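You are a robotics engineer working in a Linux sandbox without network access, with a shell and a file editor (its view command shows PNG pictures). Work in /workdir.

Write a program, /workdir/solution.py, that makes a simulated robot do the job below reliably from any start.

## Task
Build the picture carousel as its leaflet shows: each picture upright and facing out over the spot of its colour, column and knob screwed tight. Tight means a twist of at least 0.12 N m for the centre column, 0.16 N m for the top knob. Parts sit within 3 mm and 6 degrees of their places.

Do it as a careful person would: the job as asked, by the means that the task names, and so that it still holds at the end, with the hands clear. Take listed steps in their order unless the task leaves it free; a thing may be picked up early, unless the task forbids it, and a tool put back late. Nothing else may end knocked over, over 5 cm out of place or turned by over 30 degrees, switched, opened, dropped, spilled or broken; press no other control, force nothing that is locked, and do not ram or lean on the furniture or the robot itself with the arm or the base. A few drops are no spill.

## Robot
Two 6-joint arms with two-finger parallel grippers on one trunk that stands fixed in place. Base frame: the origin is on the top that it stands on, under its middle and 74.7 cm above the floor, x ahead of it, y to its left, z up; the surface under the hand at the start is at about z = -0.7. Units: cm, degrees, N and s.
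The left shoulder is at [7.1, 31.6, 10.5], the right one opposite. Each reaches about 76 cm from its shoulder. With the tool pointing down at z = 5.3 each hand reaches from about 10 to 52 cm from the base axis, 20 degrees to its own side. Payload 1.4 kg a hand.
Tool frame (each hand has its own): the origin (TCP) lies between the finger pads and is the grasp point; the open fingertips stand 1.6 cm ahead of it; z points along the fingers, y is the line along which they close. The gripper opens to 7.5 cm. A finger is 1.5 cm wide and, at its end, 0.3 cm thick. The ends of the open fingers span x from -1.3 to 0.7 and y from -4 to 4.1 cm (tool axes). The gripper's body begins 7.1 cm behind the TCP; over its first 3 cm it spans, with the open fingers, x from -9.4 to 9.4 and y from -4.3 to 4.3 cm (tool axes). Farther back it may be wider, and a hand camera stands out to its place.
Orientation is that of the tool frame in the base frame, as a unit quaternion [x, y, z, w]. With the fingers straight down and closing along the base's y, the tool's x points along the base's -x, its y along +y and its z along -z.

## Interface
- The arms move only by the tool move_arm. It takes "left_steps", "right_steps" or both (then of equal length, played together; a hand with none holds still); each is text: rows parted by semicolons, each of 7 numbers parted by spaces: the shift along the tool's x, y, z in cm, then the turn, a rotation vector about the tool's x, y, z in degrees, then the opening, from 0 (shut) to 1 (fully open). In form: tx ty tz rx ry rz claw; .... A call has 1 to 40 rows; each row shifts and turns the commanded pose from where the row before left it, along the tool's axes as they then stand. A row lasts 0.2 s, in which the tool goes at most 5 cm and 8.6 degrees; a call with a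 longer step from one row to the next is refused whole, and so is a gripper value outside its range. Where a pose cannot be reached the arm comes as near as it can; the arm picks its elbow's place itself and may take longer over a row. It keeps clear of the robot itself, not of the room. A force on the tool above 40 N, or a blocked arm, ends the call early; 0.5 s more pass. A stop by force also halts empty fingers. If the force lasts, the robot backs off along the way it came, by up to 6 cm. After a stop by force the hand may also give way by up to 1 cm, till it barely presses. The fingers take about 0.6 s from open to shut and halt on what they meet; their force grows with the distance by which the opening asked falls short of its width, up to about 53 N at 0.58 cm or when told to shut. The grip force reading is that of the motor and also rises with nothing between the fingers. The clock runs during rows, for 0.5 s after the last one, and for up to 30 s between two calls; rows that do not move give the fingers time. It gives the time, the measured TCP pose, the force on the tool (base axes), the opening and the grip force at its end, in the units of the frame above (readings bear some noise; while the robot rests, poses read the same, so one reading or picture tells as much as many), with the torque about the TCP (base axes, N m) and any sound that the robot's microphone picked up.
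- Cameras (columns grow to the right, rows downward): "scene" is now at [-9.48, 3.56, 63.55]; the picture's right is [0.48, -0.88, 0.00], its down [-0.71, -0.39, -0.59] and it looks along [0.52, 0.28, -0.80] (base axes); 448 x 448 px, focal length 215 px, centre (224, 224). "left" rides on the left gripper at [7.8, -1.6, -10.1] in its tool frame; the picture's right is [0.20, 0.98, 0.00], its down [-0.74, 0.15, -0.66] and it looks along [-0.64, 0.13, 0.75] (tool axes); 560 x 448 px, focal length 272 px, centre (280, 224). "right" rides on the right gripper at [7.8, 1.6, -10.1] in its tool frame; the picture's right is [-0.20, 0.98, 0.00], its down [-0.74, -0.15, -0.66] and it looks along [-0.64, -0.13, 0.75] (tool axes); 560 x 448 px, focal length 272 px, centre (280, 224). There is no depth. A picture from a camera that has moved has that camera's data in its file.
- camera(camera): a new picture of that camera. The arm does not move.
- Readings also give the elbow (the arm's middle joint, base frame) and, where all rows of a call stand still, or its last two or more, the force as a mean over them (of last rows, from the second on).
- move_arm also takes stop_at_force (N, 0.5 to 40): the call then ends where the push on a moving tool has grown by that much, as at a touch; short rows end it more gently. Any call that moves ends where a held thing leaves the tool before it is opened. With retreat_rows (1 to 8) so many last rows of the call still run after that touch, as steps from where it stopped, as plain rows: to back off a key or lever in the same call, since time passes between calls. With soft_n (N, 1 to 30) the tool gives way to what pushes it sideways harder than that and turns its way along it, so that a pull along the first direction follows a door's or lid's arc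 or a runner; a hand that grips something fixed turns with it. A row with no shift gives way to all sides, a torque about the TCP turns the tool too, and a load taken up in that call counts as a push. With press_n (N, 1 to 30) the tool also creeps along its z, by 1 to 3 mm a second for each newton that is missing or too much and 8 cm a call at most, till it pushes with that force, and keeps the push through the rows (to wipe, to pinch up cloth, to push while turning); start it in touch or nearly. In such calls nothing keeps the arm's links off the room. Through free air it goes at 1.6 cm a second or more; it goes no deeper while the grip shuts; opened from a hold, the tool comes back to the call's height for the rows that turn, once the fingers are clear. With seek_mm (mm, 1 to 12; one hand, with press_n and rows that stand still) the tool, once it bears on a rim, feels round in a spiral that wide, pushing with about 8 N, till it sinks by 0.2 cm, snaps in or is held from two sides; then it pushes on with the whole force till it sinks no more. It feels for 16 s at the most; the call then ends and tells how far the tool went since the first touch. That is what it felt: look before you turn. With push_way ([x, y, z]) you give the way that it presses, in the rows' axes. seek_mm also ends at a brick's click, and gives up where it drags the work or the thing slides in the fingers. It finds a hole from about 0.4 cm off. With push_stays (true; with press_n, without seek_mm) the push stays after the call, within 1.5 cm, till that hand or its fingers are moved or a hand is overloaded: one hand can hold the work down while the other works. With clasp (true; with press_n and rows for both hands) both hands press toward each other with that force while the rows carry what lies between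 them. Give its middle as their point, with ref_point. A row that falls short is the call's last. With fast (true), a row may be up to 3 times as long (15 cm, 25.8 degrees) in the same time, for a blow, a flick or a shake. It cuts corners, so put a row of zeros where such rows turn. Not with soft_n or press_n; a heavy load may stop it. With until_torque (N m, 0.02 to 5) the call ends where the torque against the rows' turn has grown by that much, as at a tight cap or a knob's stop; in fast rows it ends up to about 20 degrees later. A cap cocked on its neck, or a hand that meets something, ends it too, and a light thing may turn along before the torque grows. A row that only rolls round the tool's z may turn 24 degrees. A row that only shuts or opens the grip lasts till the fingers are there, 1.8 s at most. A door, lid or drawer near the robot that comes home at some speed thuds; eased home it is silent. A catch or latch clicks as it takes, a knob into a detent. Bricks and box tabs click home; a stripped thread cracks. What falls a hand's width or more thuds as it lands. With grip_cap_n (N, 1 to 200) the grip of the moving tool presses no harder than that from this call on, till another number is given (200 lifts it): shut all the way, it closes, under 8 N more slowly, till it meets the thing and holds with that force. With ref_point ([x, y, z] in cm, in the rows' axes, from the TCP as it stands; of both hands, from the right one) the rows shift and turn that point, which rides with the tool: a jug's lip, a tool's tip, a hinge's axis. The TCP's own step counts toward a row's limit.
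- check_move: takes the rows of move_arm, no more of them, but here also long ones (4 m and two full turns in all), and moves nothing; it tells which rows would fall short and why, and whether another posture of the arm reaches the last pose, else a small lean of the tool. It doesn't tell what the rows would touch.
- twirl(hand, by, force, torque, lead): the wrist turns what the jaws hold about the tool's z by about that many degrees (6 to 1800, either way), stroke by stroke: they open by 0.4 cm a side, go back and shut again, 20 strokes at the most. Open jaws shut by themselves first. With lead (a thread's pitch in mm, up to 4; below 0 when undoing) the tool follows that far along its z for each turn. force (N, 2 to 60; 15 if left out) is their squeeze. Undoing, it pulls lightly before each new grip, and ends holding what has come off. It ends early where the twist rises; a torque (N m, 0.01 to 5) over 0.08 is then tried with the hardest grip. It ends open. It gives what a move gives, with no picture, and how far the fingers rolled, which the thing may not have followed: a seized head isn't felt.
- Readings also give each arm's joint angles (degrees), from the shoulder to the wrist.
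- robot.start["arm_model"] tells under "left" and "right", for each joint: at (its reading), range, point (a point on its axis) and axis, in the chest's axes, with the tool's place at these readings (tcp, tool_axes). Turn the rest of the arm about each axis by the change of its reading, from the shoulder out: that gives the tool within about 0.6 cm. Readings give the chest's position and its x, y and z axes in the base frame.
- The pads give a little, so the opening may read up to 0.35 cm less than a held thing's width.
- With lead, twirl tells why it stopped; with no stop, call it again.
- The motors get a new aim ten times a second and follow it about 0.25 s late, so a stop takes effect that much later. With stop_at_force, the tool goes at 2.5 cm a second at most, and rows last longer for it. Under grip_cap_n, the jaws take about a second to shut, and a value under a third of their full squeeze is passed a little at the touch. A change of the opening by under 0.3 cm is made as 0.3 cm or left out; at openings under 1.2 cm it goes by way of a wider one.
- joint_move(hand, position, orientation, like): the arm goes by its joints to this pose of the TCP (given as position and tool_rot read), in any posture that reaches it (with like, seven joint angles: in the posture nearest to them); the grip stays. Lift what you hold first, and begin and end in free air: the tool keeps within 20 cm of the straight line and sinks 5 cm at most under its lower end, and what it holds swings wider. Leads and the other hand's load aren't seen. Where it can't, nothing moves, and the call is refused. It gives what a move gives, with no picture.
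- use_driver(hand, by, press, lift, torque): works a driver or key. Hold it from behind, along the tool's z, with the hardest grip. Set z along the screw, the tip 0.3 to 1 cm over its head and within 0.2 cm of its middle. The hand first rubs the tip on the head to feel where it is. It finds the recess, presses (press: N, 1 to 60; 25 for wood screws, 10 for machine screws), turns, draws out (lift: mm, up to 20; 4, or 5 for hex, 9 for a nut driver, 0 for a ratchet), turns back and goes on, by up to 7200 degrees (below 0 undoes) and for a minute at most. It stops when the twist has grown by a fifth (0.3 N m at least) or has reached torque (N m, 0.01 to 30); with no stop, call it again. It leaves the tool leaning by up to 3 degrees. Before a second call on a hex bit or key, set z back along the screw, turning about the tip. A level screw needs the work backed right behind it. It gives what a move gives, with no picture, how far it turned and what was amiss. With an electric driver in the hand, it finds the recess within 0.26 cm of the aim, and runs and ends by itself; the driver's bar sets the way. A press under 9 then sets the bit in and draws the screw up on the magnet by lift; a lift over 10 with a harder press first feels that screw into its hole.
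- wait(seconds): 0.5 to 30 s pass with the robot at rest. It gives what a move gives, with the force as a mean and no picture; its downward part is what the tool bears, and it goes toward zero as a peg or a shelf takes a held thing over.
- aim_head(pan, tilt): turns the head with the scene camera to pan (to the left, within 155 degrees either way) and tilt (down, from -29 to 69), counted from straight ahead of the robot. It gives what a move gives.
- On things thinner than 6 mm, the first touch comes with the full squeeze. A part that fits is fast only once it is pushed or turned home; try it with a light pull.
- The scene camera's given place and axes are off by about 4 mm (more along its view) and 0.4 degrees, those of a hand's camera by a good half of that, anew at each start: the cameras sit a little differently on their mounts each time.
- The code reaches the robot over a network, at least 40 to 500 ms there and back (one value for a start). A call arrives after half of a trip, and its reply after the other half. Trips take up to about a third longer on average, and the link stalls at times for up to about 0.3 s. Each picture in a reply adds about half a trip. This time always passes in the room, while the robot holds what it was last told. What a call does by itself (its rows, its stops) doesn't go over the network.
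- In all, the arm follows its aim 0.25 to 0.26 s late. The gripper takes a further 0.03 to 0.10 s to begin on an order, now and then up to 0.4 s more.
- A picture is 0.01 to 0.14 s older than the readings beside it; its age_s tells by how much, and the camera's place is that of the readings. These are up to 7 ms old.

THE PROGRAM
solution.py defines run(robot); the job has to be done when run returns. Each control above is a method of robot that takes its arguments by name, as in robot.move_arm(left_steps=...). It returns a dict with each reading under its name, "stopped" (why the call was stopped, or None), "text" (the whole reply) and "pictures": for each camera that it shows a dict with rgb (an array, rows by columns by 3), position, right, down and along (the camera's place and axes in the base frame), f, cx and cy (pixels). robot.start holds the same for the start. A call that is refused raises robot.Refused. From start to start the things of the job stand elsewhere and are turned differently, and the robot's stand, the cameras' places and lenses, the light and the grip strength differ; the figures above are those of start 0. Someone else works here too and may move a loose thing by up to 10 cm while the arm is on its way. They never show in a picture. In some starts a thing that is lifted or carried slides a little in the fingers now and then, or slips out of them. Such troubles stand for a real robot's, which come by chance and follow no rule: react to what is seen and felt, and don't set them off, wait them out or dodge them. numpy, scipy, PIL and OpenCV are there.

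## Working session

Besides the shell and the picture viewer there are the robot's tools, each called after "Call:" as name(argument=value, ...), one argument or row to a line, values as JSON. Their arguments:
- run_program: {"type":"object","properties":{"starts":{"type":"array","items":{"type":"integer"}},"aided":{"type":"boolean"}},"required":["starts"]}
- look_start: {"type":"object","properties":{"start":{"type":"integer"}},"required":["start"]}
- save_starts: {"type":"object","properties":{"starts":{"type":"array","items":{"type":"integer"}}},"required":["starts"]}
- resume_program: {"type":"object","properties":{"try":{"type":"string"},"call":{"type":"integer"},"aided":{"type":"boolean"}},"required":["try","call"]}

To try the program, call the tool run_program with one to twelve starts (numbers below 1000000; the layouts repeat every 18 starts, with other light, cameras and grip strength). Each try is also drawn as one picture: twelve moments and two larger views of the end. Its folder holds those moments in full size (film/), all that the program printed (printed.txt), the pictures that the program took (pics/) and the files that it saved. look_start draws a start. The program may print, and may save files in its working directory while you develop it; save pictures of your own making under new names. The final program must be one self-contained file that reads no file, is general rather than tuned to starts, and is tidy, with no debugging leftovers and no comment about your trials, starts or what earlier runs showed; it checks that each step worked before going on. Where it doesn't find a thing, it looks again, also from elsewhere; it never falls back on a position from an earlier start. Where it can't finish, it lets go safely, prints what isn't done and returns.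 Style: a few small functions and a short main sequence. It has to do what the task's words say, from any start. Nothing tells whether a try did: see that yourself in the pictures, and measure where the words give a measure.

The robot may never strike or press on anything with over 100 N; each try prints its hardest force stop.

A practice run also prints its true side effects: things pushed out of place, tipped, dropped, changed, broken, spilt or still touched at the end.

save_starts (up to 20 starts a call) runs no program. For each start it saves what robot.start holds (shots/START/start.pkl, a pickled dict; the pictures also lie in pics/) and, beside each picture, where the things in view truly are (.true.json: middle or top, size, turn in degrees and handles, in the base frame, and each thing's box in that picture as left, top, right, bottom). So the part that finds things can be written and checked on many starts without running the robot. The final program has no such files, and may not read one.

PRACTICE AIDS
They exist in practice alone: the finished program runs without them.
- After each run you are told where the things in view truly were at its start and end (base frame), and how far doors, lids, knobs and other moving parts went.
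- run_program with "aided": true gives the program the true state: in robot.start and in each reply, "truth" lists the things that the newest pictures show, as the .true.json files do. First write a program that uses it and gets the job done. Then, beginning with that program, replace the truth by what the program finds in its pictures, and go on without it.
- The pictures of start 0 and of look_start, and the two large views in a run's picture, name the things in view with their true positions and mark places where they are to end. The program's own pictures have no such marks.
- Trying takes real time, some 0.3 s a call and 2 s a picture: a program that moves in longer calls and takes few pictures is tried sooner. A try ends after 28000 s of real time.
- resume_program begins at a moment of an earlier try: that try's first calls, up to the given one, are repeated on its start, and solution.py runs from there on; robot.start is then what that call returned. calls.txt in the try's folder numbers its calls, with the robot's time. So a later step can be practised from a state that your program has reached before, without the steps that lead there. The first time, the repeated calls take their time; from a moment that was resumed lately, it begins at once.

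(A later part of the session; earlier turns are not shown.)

View /workdir/runs/003_start0/film.png

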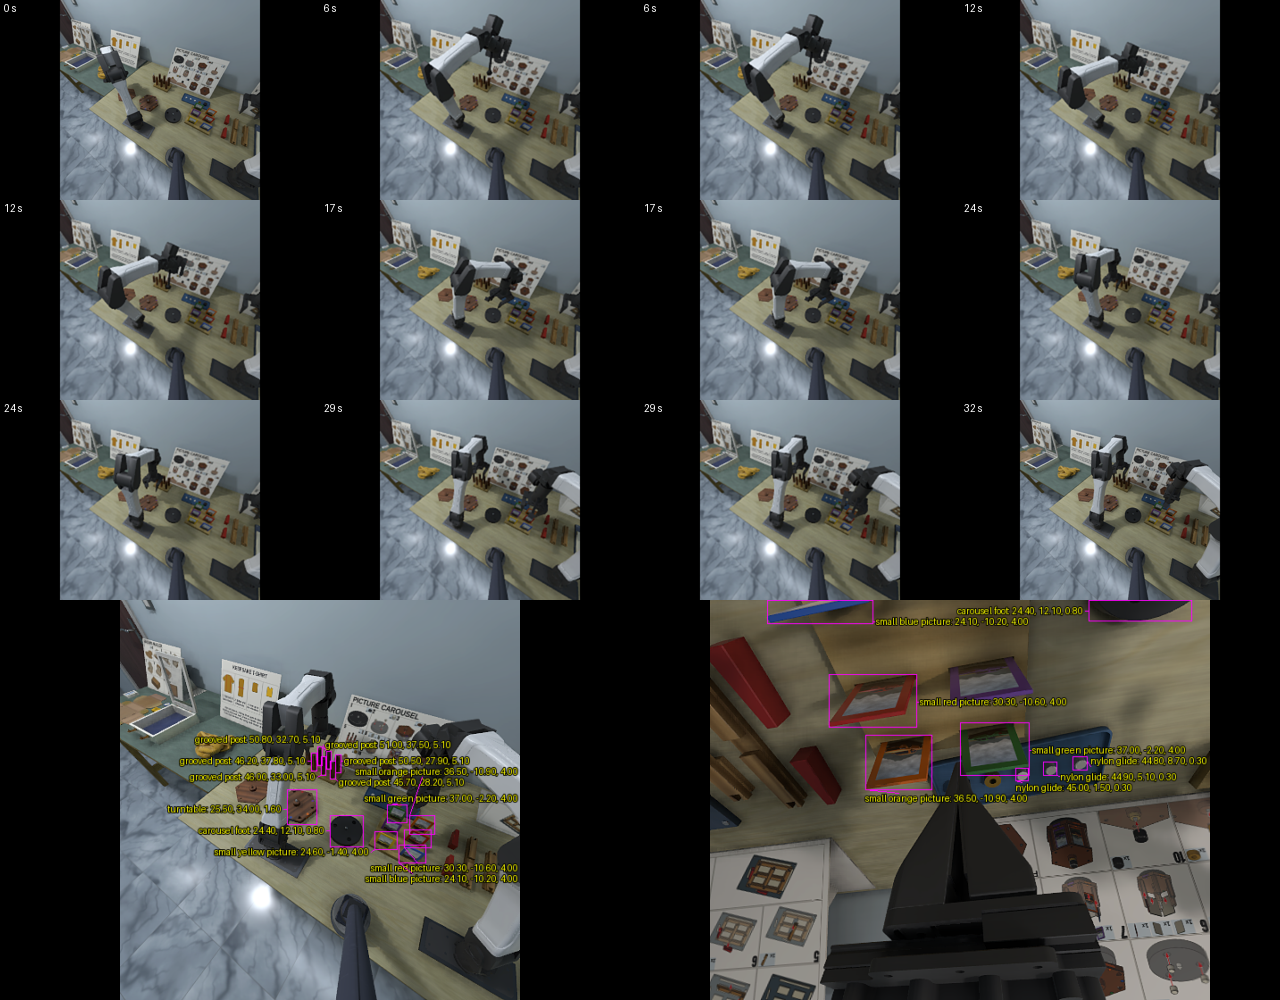

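```bash
cd /workdir && mkdir -p dev && cat > dev/base0.py <<'E'
import numpy as np, time, os, pickle
from scipy.spatial.transform import Rotation as Ro
np.set_printoptions(precision=2,suppress=True,linewidth=200)
SIDE={'left':1.,'right':-1.}
def rot(axis,deg):
    c,s=np.cos(np.radians(deg)),np.sin(np.radians(deg))
    i,j={'x':(1,2),'y':(2,0),'z':(0,1)}[axis]
    T=np.eye(4);T[i,i]=T[j,j]=c;T[j,i]=s;T[i,j]=-s
    return T
def shift(x,y=None,z=None):
    T=np.eye(4);T[:3,3]=x if y is None else (x,y,z);return T
inv=np.linalg.inv
def fk(h,q):
    s=SIDE[h]
    return (shift(6,30*s,10.5)@rot('z',-s*q[0])@shift(2,0,0)@rot('y',q[1])@shift(0,0,26.4)@rot('y',q[2]-90)@shift(24.5,0,6)@rot('y',q[3])
      @shift(7.4,0,0)@rot('z',s*(q[4]-90))@rot('x',-s*q[5])@shift(16.63,0,-4.4)@rot('y',90))
def twist(A,B):
    return np.r_[B[:3,3]-A[:3,3],Ro.from_matrix(B[:3,:3]@A[:3,:3].T).as_rotvec(degrees=True)]
def jac(h,q):
    T=fk(h,q);return np.array([twist(T,fk(h,q+e*.01))/.01 for e in np.eye(6)]).T
def ik(h,T,q):
    q=np.array(q,float)
    for i in range(40):
        e=twist(fk(h,q),T)
        if abs(e).max()<1e-4:break
        d=np.linalg.solve(jac(h,q),e);q+=d*min(1,15/abs(d).max())
    return q
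def pose(r,h):
    T=shift(r[h+'_position']);T[:3,:3]=Ro.from_quat(r[h+'_tool_rot']).as_matrix();return T
def joints(r,h): return np.delete(np.array(r[h+'_joint angles']),2)
def down(p,yaw=0,pitch=0,roll=0):
    return shift(p)@rot('z',yaw)@rot('y',180-pitch)@rot('z',roll)
def radial(h,p,pitch=0,roll=0):
    return down(p,np.degrees(np.arctan2(p[1]-30*SIDE[h],p[0]-6)),pitch,roll)
def row(A,B,g):
    D=inv(A)@B
    return ' '.join('%.5f'%x for x in [*D[:3,3],*Ro.from_matrix(D[:3,:3]).as_rotvec(degrees=True),g])
class Dev:
    def __init__(s,robot):
        s.robot=robot;s.r=robot.start;s.cmd={h:pose(s.r,h) for h in SIDE};s.g={h:1 for h in SIDE};s.log=[];s.shots=[]
    def qc(s,h): return ik(h,s.cmd[h],joints(s.r,h))
    def path(s,h,Ts,g=None,**kw):
        if g is not None:s.g[h]=g
        rows=[]
        for T in Ts: rows.append(row(s.cmd[h],T,s.g[h]));s.cmd[h]=T
        for i in range(0,len(rows),40):
            s.r=s.robot.move_arm(**{h+'_steps':';'.join(rows[i:i+40])},**kw)
        s.log.append((h,s.cmd[h].copy(),{k:v for k,v in s.r.items() if k!='pictures'}))
        for l in s.r['text'].split('\n'):
            if not l.startswith(('time','left_','right_','chest','head')):print('   !',l)
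    def goq(s,h,q1,g=None,step=5,**kw):
        q0=s.qc(h);n=int(max(1,np.ceil(abs(q1-q0).max()/step)))
        while 1:
            Ts=[fk(h,q0+(q1-q0)*i/n) for i in range(n+1)]
            tw=np.array([twist(a,b) for a,b in zip(Ts,Ts[1:])])
            if np.linalg.norm(tw[:,:3],axis=1).max()<4 and np.linalg.norm(tw[:,3:],axis=1).max()<8:break
            n+=1
        s.path(h,Ts[1:],g,**kw)
    def go(s,h,T,g=None,**kw):
        s.goq(h,ik(h,T,s.qc(h)),g,**kw)
        print('go',h,T[:3,3],'err',twist(T,pose(s.r,h)),'dq',joints(s.r,h)-s.qc(h),'q',joints(s.r,h),s.r[h+'_contact_force'],s.r['stopped'])
    def shot(s,h,tag=''):
        c=s.robot.camera(camera=h);p=dict(c['pictures'][h]);p.update(cam=h,tag=tag,truth=c.get('truth'),r={k:v for k,v in s.r.items() if k!='pictures'})
        s.shots.append(p);return p
    def save(s):
        pickle.dump((s.log,s.shots),open('log.pkl','wb'))
E
cat > dev/e1.py <<'E'
def run(robot):
    print(os.getcwd(),os.path.exists('/workdir/dev'))
    d=Dev(robot);L='left';R='right'
    def look(h,T,g=None): d.go(h,T,g);d.shot(h)
    look(L,radial(L,[23,55,14]))
    look(L,radial(L,[23,55,6]))
    d.go(L,radial(L,[23,55,20],20))
    d.go(L,radial(L,[35,25,25],30))
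    for z in [34,26,19]:
        for y in [22,14,6]:
            look(L,down([42+z*.35,y,z],-12,60))
    d.go(L,radial(L,[35,15,22],30))
    look(L,radial(L,[25,11,12]))
    look(L,radial(L,[25,11,6]))
    d.go(L,radial(L,[25,11,12]))
    look(L,radial(L,[27,34,13]))
    look(L,radial(L,[27,34,7]))
    look(L,radial(L,[20,34,5]))
    look(L,radial(L,[22,34,8],40))
    d.go(L,radial(L,[30,33,18],20))
    look(L,radial(L,[48,33,17],20))
    look(L,radial(L,[50,33,14],12))
    look(L,radial(L,[42,33,14],45))
    look(L,radial(L,[42,46,16],35))
    d.go(L,radial(L,[30,40,18],20))
    d.go(R,radial(R,[35,-20,18],20))
    look(R,down([28,-7,15],10,5))
    look(R,down([24,-7,14],10,35))
    look(R,radial(R,[46,0,16],30))
    look(R,radial(R,[46,0,16],30),0)
    d.go(R,radial(R,[35,-25,18],20))
    d.go(L,radial(L,[40,15,18],20))
    look(L,radial(L,[45,4,8],20))
    look(L,radial(L,[46,-3,7],25))
    d.shot('scene')
    d.save()
E
cat dev/base0.py dev/e1.py > solution.py
```

```text
(no output)
```

Call:
run_program(
  starts=[0],
  aided=true,
)

```text
start 0: the program ran to its end; ended at 71 s after 64 calls; force stops 0; side effects: pc green is still touched; picture: runs/004_start0/film.png
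truly, at the start (base frame, cm): carousel foot middle [24.4, 12.1, 0.8], turned 128.0 degrees; turntable middle [25.5, 34.0, 1.6], turned -18.0 degrees; grooved post middle [46.2, 37.8, 5.1], turned -63.0 degrees; grooved post middle [46.0, 33.0, 5.1], turned -63.0 degrees; grooved post middle [45.7, 28.2, 5.1], turned -63.0 degrees; grooved post middle [51.0, 37.5, 5.1], turned -63.0 degrees; grooved post middle [50.8, 32.7, 5.1], turned -63.0 degrees; grooved post middle [50.5, 27.9, 5.1], turned -63.0 degrees; small red picture middle [30.3, -10.6, 4.0], turned -93.0 degrees; small yellow picture middle [24.6, -1.4, 4.0], turned -93.0 degrees; small green picture middle [37.0, -2.2, 4.0], turned -93.0 degrees; small blue picture middle [24.1, -10.2, 4.0], turned -93.0 degrees; small orange picture middle [36.5, -10.9, 4.0], turned -93.0 degrees; small purple picture middle [30.8, -1.8, 4.0], turned -93.0 degrees; carousel roof middle [23.9, 55.6, 0.2], turned -70.0 degrees; brass collar middle [45.0, -2.3, 0.2], turned 91.0 degrees
truly, at the end (base frame, cm): carousel foot middle [24.4, 12.1, 0.8], turned 128.0 degrees; nylon glide middle [45.1, 4.4, 0.3], turned 91.0 degrees; nylon glide middle [45.1, 0.8, 0.3], turned 91.0 degrees; turntable middle [25.5, 34.0, 1.6], turned -18.0 degrees; small red picture middle [30.3, -10.6, 4.0], turned -93.0 degrees; small yellow picture middle [24.6, -1.4, 4.0], turned -93.0 degrees; small green picture middle [37.2, -2.3, 4.1], turned -94.0 degrees; small blue picture middle [24.1, -10.2, 4.0], turned -93.0 degrees; small orange picture middle [36.5, -10.9, 4.0], turned -93.0 degrees; small purple picture middle [30.8, -1.8, 4.0], turned -93.0 degrees; carousel roof middle [23.9, 55.6, 0.2], turned -70.0 degrees;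 brass collar middle [45.2, -3.0, 0.2], turned 91.0 degrees; centre column middle [49.7, 43.0, 4.5], turned -86.0 degrees; top knob middle [45.3, -7.3, 0.7], turned -89.0 degrees; fittings tray middle [45.2, 0.1, -0.1], turned -89.0 degrees; red wedge middle [39.1, -23.2, 0.8], turned -3.0 degrees
 ! left hand out of reach, approached as far as the arm can: row 5 (row 5: joint 4 at its end (1 is at the shoulder); short by 2.5 cm and 3.0 degrees)
   ! left joints allow a turn about the tool's z of: [80.0, -80.0]
go left [30. 40. 18.] err [-4.01  2.76 -4.58 -8.74 30.42  3.64] dq [-5.88 21.91 -8.43 17.63  5.   -2.5 ] q [-28.5  11.7  92.7  86.7  95.   -2.5] [-1.2, 0.7, -1.8] None
   ! right joints allow a turn about the tool's z of: [120.0, -120.0]
go right [ 35. -20.  18.] err [-0.2   0.    0.29  0.39  1.41 -0.68] dq [-0.33  0.9  -1.7   2.1  -0.7   0.5 ] q [18.7  0.7 90.4 70.2 89.3  0.5] [2.7, 0.0, 1.6] None
   ! right joints allow a turn about the tool's z of: [80.0, -160.0]
go right [28. -7. 15.] err [-0.19  0.02  0.03  1.11 -0.21  2.  ] dq [ 0.03 -1.08  1.32 -1.16 -0.85 -1.87] q [43.4 13.6 82.9 78.4 91.9 31.4] [-3.5, -2.2, -2.3] None
   ! right joints allow a turn about the tool's z of: [70.0, -180.0]
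go right [24. -7. 14.] err [-0.27 -0.25 -0.05 -1.25  1.84  1.09] dq [-0.54  0.62 -1.01  1.85 -1.49 -1.07] q [ 60.5 -10.5 112.7  55.5 115.   44.3] [1.7, 1.9, 2.0] None
   ! right joints allow a turn about the tool's z of: [120.0, -120.0]
go right [46.  0. 16.] err [ 0.02 -0.09  0.47  0.68 -1.06 -1.6 ] dq [ 0.13 -1.51  1.72 -1.41  0.9   1.4 ] q [37.  34.8 52.5 61.5 90.9  1.4] [-4.6, -3.1, -3.3] None
   ! right joints allow a turn about the tool's z of: [120.0, -120.0]
go right [46.  0. 16.] err [-0.09 -0.05  0.58  0.63 -1.05 -0.49] dq [ 0.03 -1.51  1.42 -1.11  0.3   0.3 ] q [36.9 34.8 52.2 61.8 90.3  0.3] [-3.9, -1.8, -2.3] None
   ! right joints allow a turn about the tool's z of: [120.0, -120.0]
go right [ 35. -25.  18.] err [ 0.75  0.2   0.22 -0.33 -1.18 -0.08] dq [ 0.42  0.8  -1.02 -0.78  0.7   0.4 ] q [10.2 -2.1 93.7 67.4 90.7  0.4] [2.1, 1.7, 2.3] None
   ! left joints allow a turn about the tool's z of: [110.0, -130.0]
go left [40. 15. 18.] err [-3.73  3.78 -5.83 -6.29 30.01  4.96] dq [-11.01  12.86  -1.32  15.65 -15.8   -4.1 ] q [12.8 27.3 74.2 85.7 74.2 -4.1] [-5.5, 0.0, -2.0] None
   ! left joints allow a turn about the tool's z of: [120.0, -120.0]
go left [45.  4.  8.] err [-7.34  2.29 -5.12 -7.34 28.41  3.1 ] dq [ -5.59   3.87   8.06   8.66 -20.8    1.2 ] q [28.1 40.  75.1 65.5 69.2  1.2] [0.1, 0.6, 0.5] None
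   ! left joints allow a turn about the tool's z of: [120.0, -110.0]
go left [46. -3.  7.] err [-7.95  6.52 -4.48 -1.5  31.81  5.98] dq [ -7.92   0.12  11.58  13.1  -19.5    2.6 ] q [31.6 44.6 67.9 67.3 70.5  2.6] [-3.8, 13.9, 3.5] None
```

```bash
cd /workdir && grep -v "joints allow" runs/004_start0/printed.txt | cut -c1-230 | head -34; cat > dev/mont.py <<'E'
import sys,pickle,cv2,numpy as np,glob
run=glob.glob(f'/workdir/runs/{sys.argv[1]}*')[0]
log,shots=pickle.load(open(run+'/log.pkl','rb'))
idx=eval(sys.argv[2]);cols=int(sys.argv[3]);sc=float(sys.argv[4]);flip=len(sys.argv)>5
ims=[]
for i in idx:
    im=shots[i]['rgb']
    if flip and shots[i]['cam']!='scene': im=im[::-1,::-1]
    im=np.pad(im,((0,0),(0,560-im.shape[1]),(0,0)))
    im=cv2.resize(im,None,fx=sc,fy=sc,interpolation=cv2.INTER_CUBIC if sc>=1 else cv2.INTER_AREA)
    cv2.putText(im,f"{i} {shots[i]['tag']}",(5,18),0,.6,(255,255,0),2);ims.append(im)
while len(ims)%cols: ims.append(ims[0]*0)
cv2.imwrite('/workdir/v/m.png',np.vstack([np.hstack(ims[i:i+cols]) for i in range(0,len(ims),cols)])[:,:,::-1])
E
python3 dev/mont.py 004 "range(12)" 3 1 f
```

```text
/workdir/runs/004_start0 True
go left [23. 55. 14.] err [ 0.2   0.66 -0.57  0.2   0.36 -2.3 ] dq [ 0.18  1.58 -0.69 -0.69  0.4  -2.2 ] q [-55.6  18.1  81.5  80.6  90.4  -2.2] [1.8, 2.8, 0.6] None
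go left [23. 55.  6.] err [-0.38 -0.23  0.25 -1.    1.16 -0.86] dq [-0.02  0.47 -0.89  1.92  0.4  -0.9 ] q [-55.8  18.2  98.   65.3  90.4  -0.9] [0.6, 1.2, 0.8] None
go left [23. 55. 20.] err [ 0.29  0.44 -0.63  0.11  0.46 -0.7 ] dq [ 0.28  0.77  0.72 -1.39  0.3  -0.6 ] q [-55.5   0.7  88.   71.4  90.3  -0.6] [0.0, -0.4, -1.3] None
go left [35. 25. 25.] err [ 0.33 -0.11 -0.89 -0.2   1.44  0.79] dq [ 0.02  1.22  0.68 -0.5   0.1   1.  ] q [ 9.8 -6.  85.  72.4 90.1  1. ] [1.4, 0.4, -1.0] None
go left [53.9 22.  34. ] err [-0.93  0.09 -0.66  0.11  2.07  0.94] dq [ 0.26 -1.02  1.35  1.73  0.91  0.78] q [ 8.9 14.1 56.7 51.3 88.  -0.9] [-3.5, 0.1, -3.5] None
go left [53.9 14.  34. ] err [-0.3   0.02  0.3   0.03 -0.72 -1.73] dq [-0.32 -1.59  2.19 -1.48 -1.67 -1.29] q [20.2 19.6 49.  50.8 95.7  3. ] [-5.0, 1.3, -5.8] None
go left [53.9  6.  34. ] err [-0.32  0.19  0.32 -0.6  -1.07 -1.41] dq [-0.33 -1.02  0.84 -1.21 -1.43 -0.98] q [ 30.5  33.2  27.2  59.6 104.8   8.7] [-3.5, 1.8, -4.5] None
go left [51.1 22.  26. ] err [ 0.08 -0.31 -0.94  0.15  2.43  0.93] dq [ 0.75  1.68 -1.37  1.96  1.39  1.12] q [10.1  2.7 90.1 29.5 89.1 -0.2] [3.2, -1.5, 2.7] None
go left [51.1 14.  26. ] err [-0.6  -0.05 -0.48  0.5   1.19 -1.98] dq [-0.19 -0.69  1.01  0.69 -1.83 -1.09] q [21.9  5.2 87.2 29.  96.9  4. ] [-3.7, 1.3, -3.2] None
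go left [51.1  6.  26. ] err [ 0.04 -0.07  0.45 -0.5  -0.82 -1.76] dq [-0.51 -0.81  0.67 -1.28 -2.   -1.21] q [ 32.4  13.9  76.   30.4 106.    9.6] [-3.6, 1.9, -2.8] None
go left [48.65 22.   19.  ] err [ 0.    0.11 -1.    0.3   2.72  1.41] dq [ 0.31  1.62 -1.16  2.22  1.36  1.06] q [ 10.4  -3.5 112.2  14.   89.7   0.1] [2.1, -1.7, 1.9] None
go left [48.65 14.   19.  ] err [-0.72  0.04 -0.69  0.8   1.57 -1.96] dq [-0.27 -0.54  0.99  1.13 -1.79 -1.3 ] q [ 23.4  -0.5 109.3  13.3  98.3   4.6] [-3.2, 1.6, -2.0] None
go left [48.65  6.   19.  ] err [-0.25  0.03 -0.01 -0.08 -0.3  -1.68] dq [-0.35 -1.07  1.52 -1.24 -1.83 -1.25] q [ 34.6   7.7 100.   13.6 107.9  10.7] [-3.3, 3.2, -2.1] None
go left [35. 15. 22.] err [ 0.63 -0.28 -0.94  0.56 -0.01  1.17] dq [ 0.45  1.    1.19 -1.99  1.3   1.1 ] q [27.8 -2.1 89.2 63.1 91.3  1.1] [-0.4, -0.7, -2.2] None
go left [25. 11. 12.] err [ 0.57 -0.27  0.48 -1.79 -1.62  1.06] dq [-0.6  -0.93 -0.4  -1.07 -0.2   0.5 ] q [44.4  7.9 95.8 73.9 89.8  0.5] [-0.1, -0.3, 0.8] None
go left [25. 11.  6.] err [-0.16  0.27  0.82  0.03  0.36  1.06] dq [-0.4  -0.84 -0.95  2.   -0.2   0.7 ] q [ 44.6   9.8 106.9  63.5  89.8   0.7] [0.0, 0.7, 0.6] None
go left [25. 11. 12.] err [ 0.4  -0.16 -0.84 -0.06  0.15  1.1 ] dq [-0.6   0.97  0.8  -1.67 -0.2   0.5 ] q [44.4  9.8 97.  73.3 89.8  0.5] [0.0, 0.7, -0.9] None
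go left [27. 34. 13.] err [ 0.75  0.1  -0.14  0.72 -0.28 -0.69] dq [ 0.58  1.24 -0.92 -0.72  0.6  -0.1 ] q [-10.2  -1.9 105.6  75.9  90.6  -0.1] [3.7, 0.7, 0.6] None
go left [27. 34.  7.] err [-0.27 -0.04  0.65  0.53  0.51 -0.57] dq [ 0.48 -0.46 -0.93  1.79  0.6  -0.1 ] q [-10.3  -2.1 117.9  64.6  90.6  -0.1] [-0.6, -1.0, 1.7] None
   ! left hand out of reach, approached as far as the arm can: row 4 (row 4: the arm would meet the robot's body; short by 0.6 cm and 0.0 degrees)
go left [20. 34.  5.] err [ 0.5   0.06  0.39  0.39  1.33 -1.  ] dq [ 1.05  2.3  -2.38  1.28  0.7   0.  ] q [-14.9 -13.8 133.2  61.8  90.7   0. ] [3.7, 0.1, 1.5] None
   ! left hand out of reach, approached as far as the arm can: row 1 (row 1: the arm would meet the robot's body; short by 0.3 cm and 4.0 degrees)
go left [22. 34.  8.] err [-1.38  0.07 -2.6  -9.7  39.8   1.08] dq [ -0.86  44.   -17.7   14.6    0.6    0.  ] q [-14.9 -13.9 133.2  61.6  90.6   0. ] [2.9, 0.0, 0.4] None
go left [30. 33. 18.] err [  3.17   1.91 -10.02  -8.97  36.93   2.65] dq [ -4.57  41.84 -18.2   14.26  -2.9   -1.7 ] q [-11.7  27.8  85.9  84.2  87.1  -1.7] [-3.4, -0.1, -0.9] None
   ! left hand out of reach, approached as far as the arm can: row 5 (row 5: joint 4 at its end (1 is at the shoulder); short by 2.1 cm and 1.0 degrees)
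go left [48. 33. 17.] err [ -6.65   1.82 -11.22 -10.02  32.34   3.45] dq [-6.21 17.4   1.95 14.05 -5.9  -2.2 ] q [-10.3  43.9  63.2  86.3  84.1  -2.2] [-4.2, -0.3, 8.1] None
   ! left hand out of reach, approached as far as the arm can: row 2 (row 2: joint 4 at its end (1 is at the shoulder); short by 0.7 cm and 2.0 degrees)
go left [50. 33. 14.] err [-8.27  1.79 -8.36 -9.09 23.96  4.02] dq [-6.2   2.81 19.21  2.98 -6.   -2.2 ] q [-10.1  44.5  62.3  86.2  84.   -2.2] [-5.7, 0.4, 11.6] None
go left [42. 33. 14.] err [-9.06  1.02 -7.01 -8.85 33.96  2.39] dq [-6.74 12.23 -4.92 27.69 -5.3  -1.7 ] q [-11.5   1.6 114.8  53.6  84.7  -1.7] [2.7, 0.4, 1.6] None
go left [42. 46. 16.] err [-8.58  1.1  -8.91 -9.11 30.03  3.93] dq [-5.24 13.49 -0.4  17.91  4.6  -2.9 ] q [-29.2  17.9  95.8  62.3  94.6  -2.9] [-3.5, -1.9, -1.1] None
   ! left hand out of reach, approached as far as the arm can: row 5 (row 5: joint 4 at its end (1 is at the shoulder); short by 2.5 cm and 3.0 degrees)
go left [30. 40. 18.] err [-4.01  2.76 -4.58 -8.74 30.42  3.64] dq [-5.88 21.91 -8.43 17.63  5.   -2.5 ] q [-28.5  11.7  92.7  86.7  95.   -2.5] [-1.2, 0.7, -1.8] None
go right [ 35. -20.  18.] err [-0.2   0.    0.29  0.39  1.41 -0.68] dq [-0.33  0.9  -1.7   2.1  -0.7   0.5 ] q [18.7  0.7 90.4 70.2 89.3  0.5] [2.7, 0.0, 1.6] None
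```

View /workdir/v/m.png

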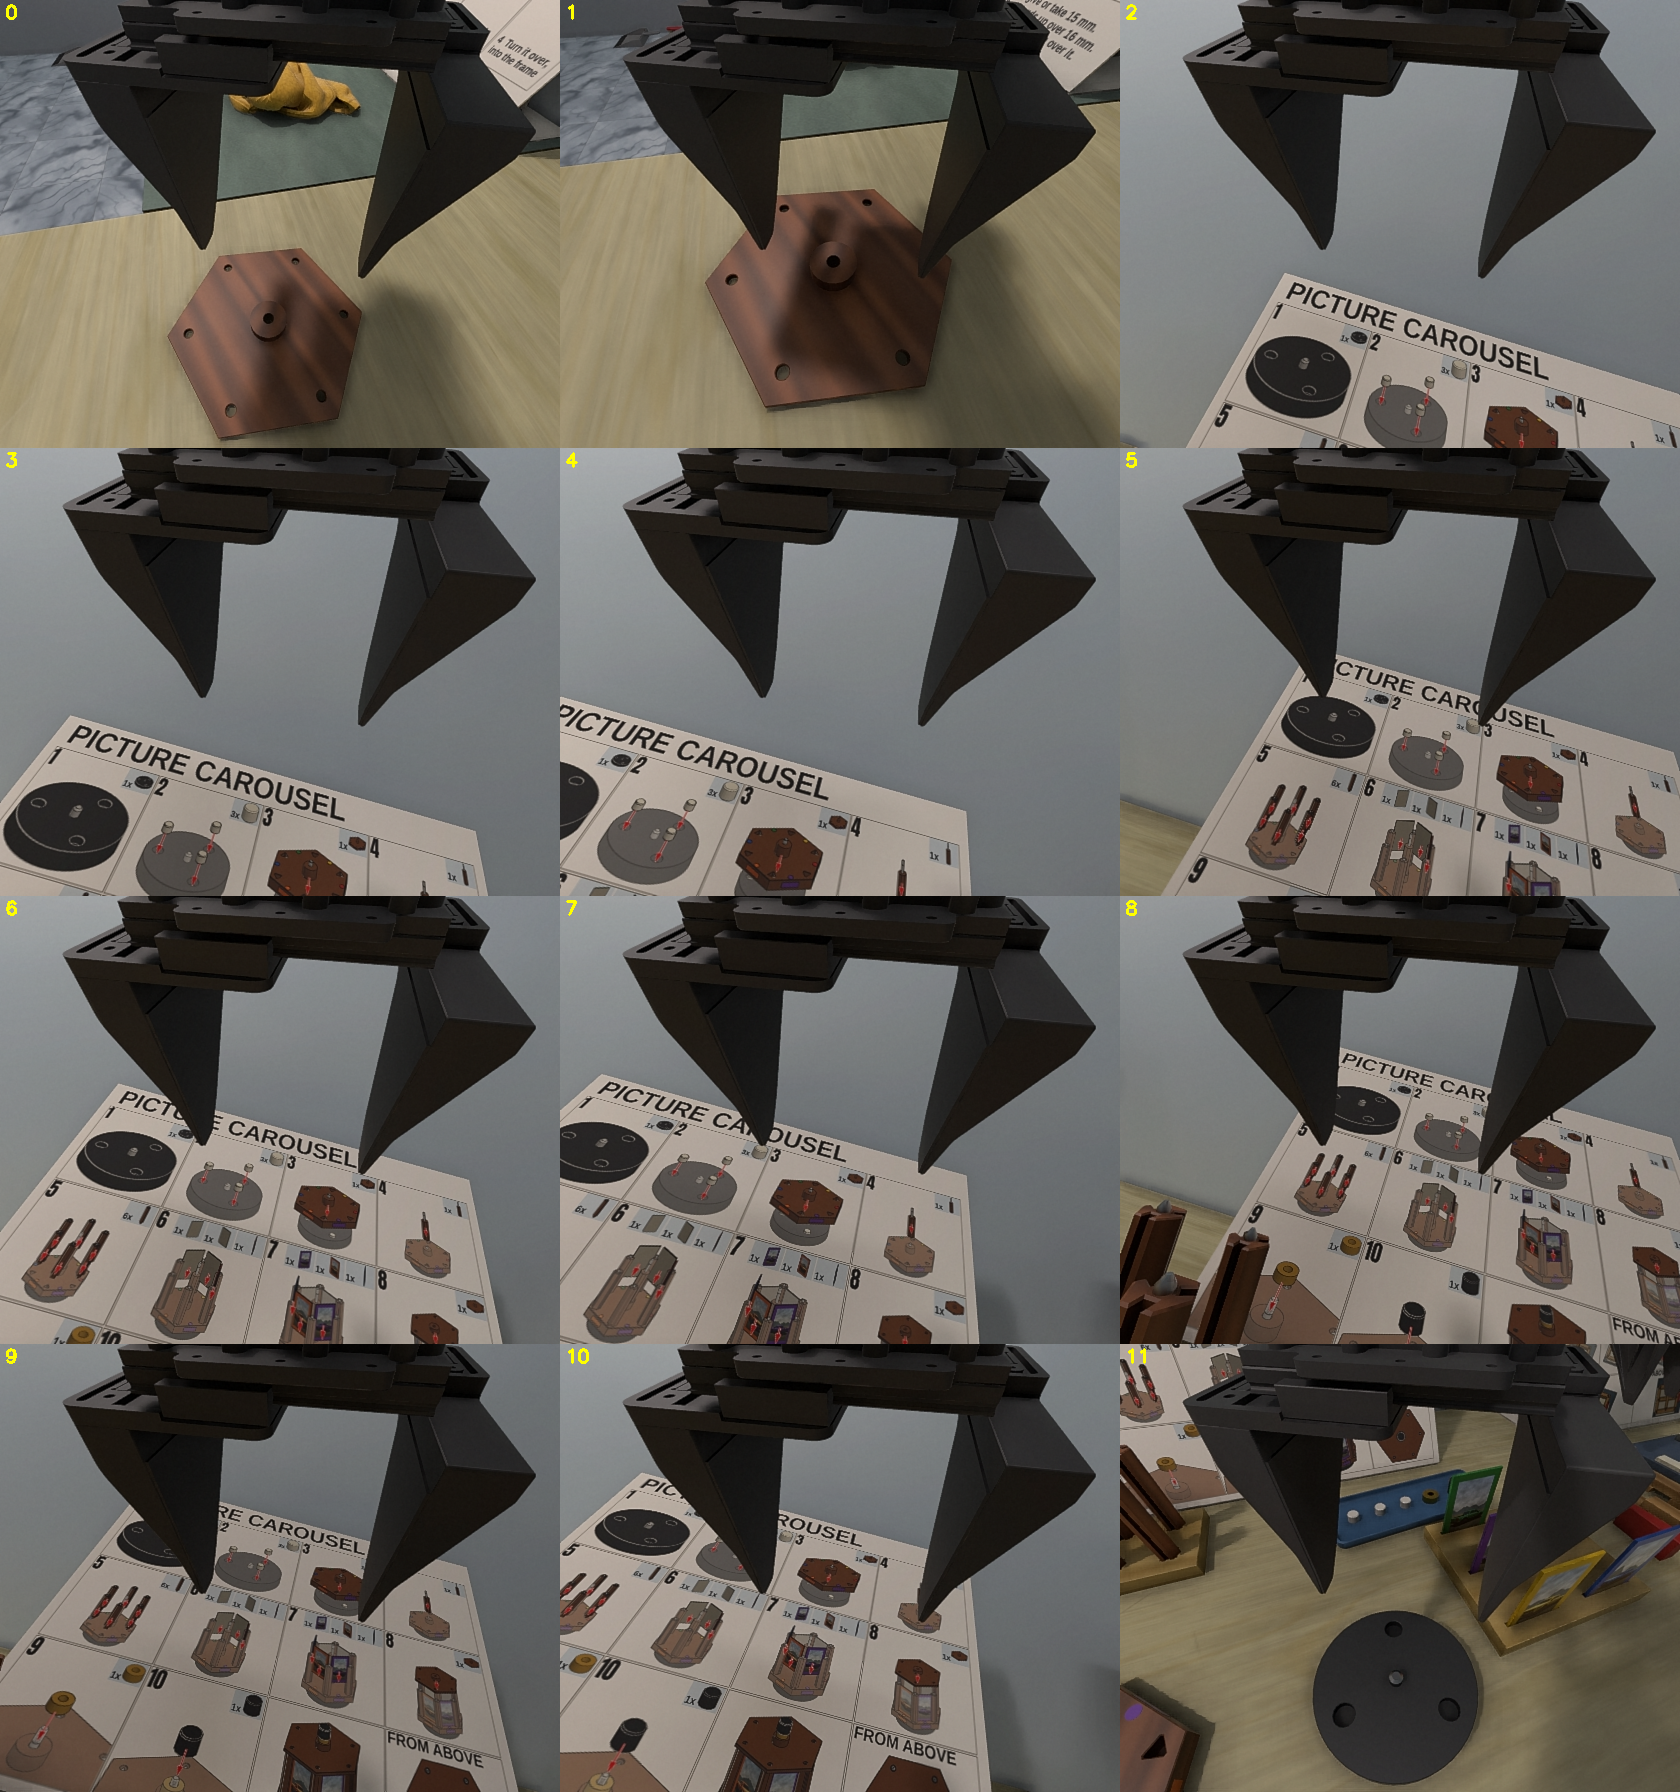

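```bash
cd /workdir && python3 dev/mont.py 004 "[12,14,15,17,19,20,21,22,24]" 3 1.15 f
```

```text
(no output)
```

View /workdir/v/m.png

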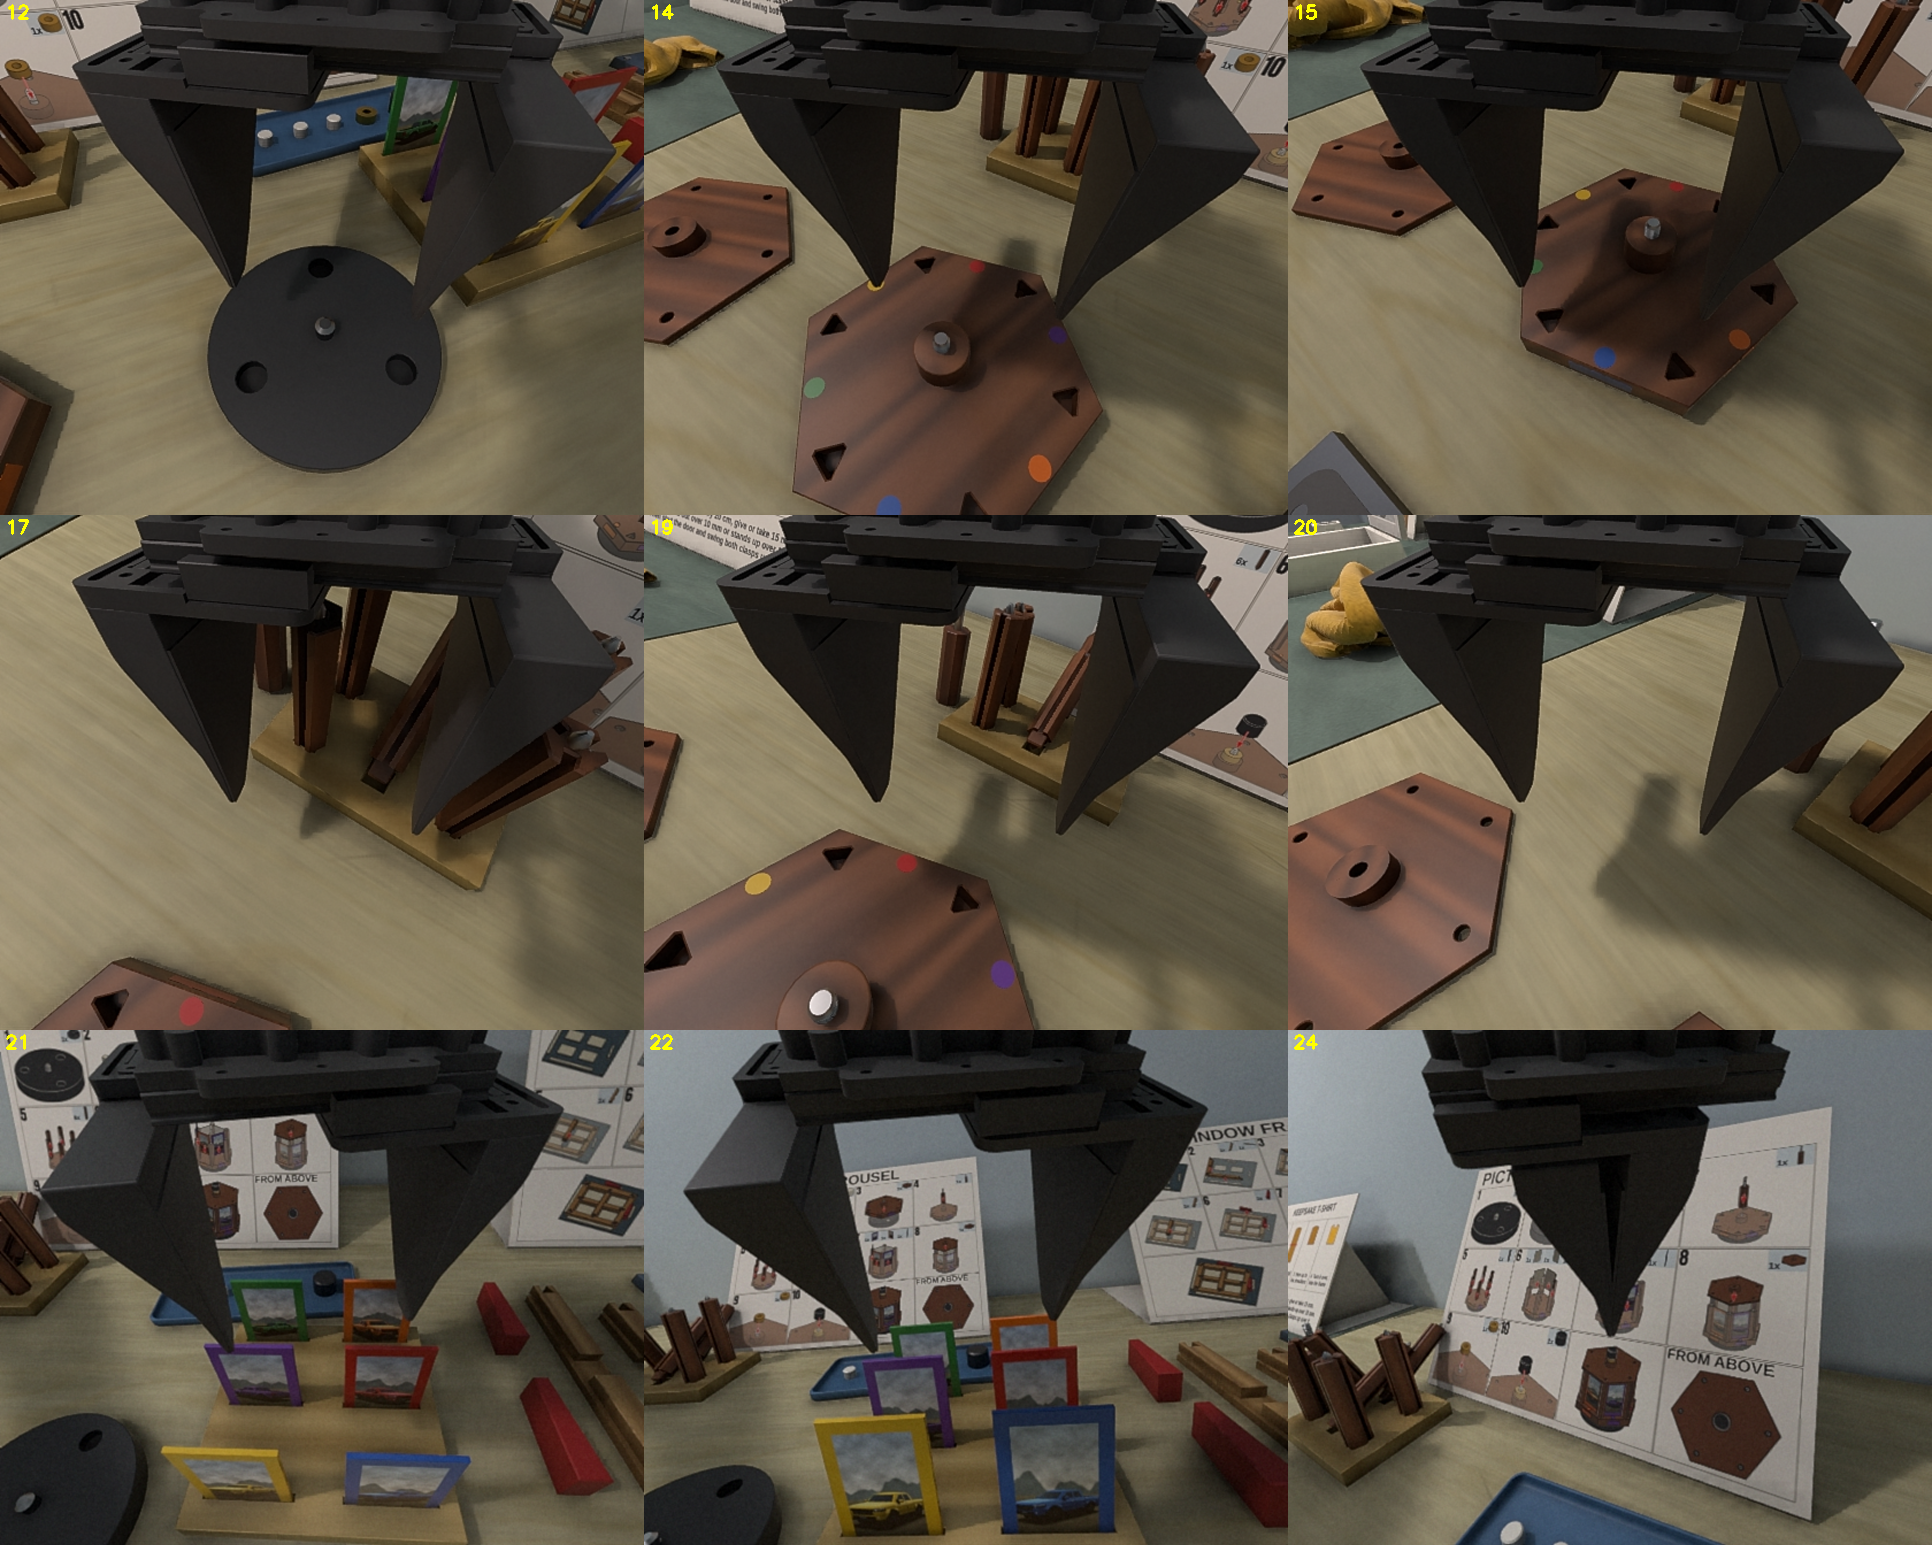

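```bash
cd /workdir && sed -i "s/if not l.startswith(('time','left_','right_','chest','head')):/if not l.startswith(('time','left_','right_','chest','head')) and 'joints allow' not in l:/" dev/base0.py && cat >> dev/base0.py <<'E'
    def sync(s,h,T):
        s.r=s.robot.joint_move(hand=h,position=[float(x) for x in T[:3,3]],orientation=[float(x) for x in Ro.from_matrix(T[:3,:3]).as_quat()])
        s.cmd[h]=T;s.log.append((h,T.copy(),{k:v for k,v in s.r.items() if k!='pictures'}))
        print('sync',s.r['time'],twist(T,pose(s.r,h)),'dq',joints(s.r,h)-s.qc(h))
E
cat > dev/e2.py <<'E'
def run(robot):
    d=Dev(robot);L='left';R='right'
    d.go(L,radial(L,[25,45,20],20))
    for T in [radial(L,[32,20,15],15),radial(L,[50,10,16],35)]:
        d.sync(L,T);print(d.r['text'])
        q0=d.qc(L);A=np.array([1.5,2.5,2.5,3,2,2])
        for k in list(range(1,9))+list(range(7,-9,-1))+list(range(-7,5))+list(np.arange(4.2,6.1,.2))+[6,6,6]:
            q=q0+A*k/8;t=time.time()
            d.path(L,[fk(L,q)]*3)
            print('%5.1f'%k,d.r['time'],'cmd',q-q0,'q',joints(d.r,L)-q0,'dq',joints(d.r,L)-q,d.r['left_position'],d.r.get('left_mean force'),d.r['left_torque'],round(time.time()-t,2))
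    d.save()
E
cat dev/base0.py dev/e2.py > solution.py
```

```text
(no output)
```

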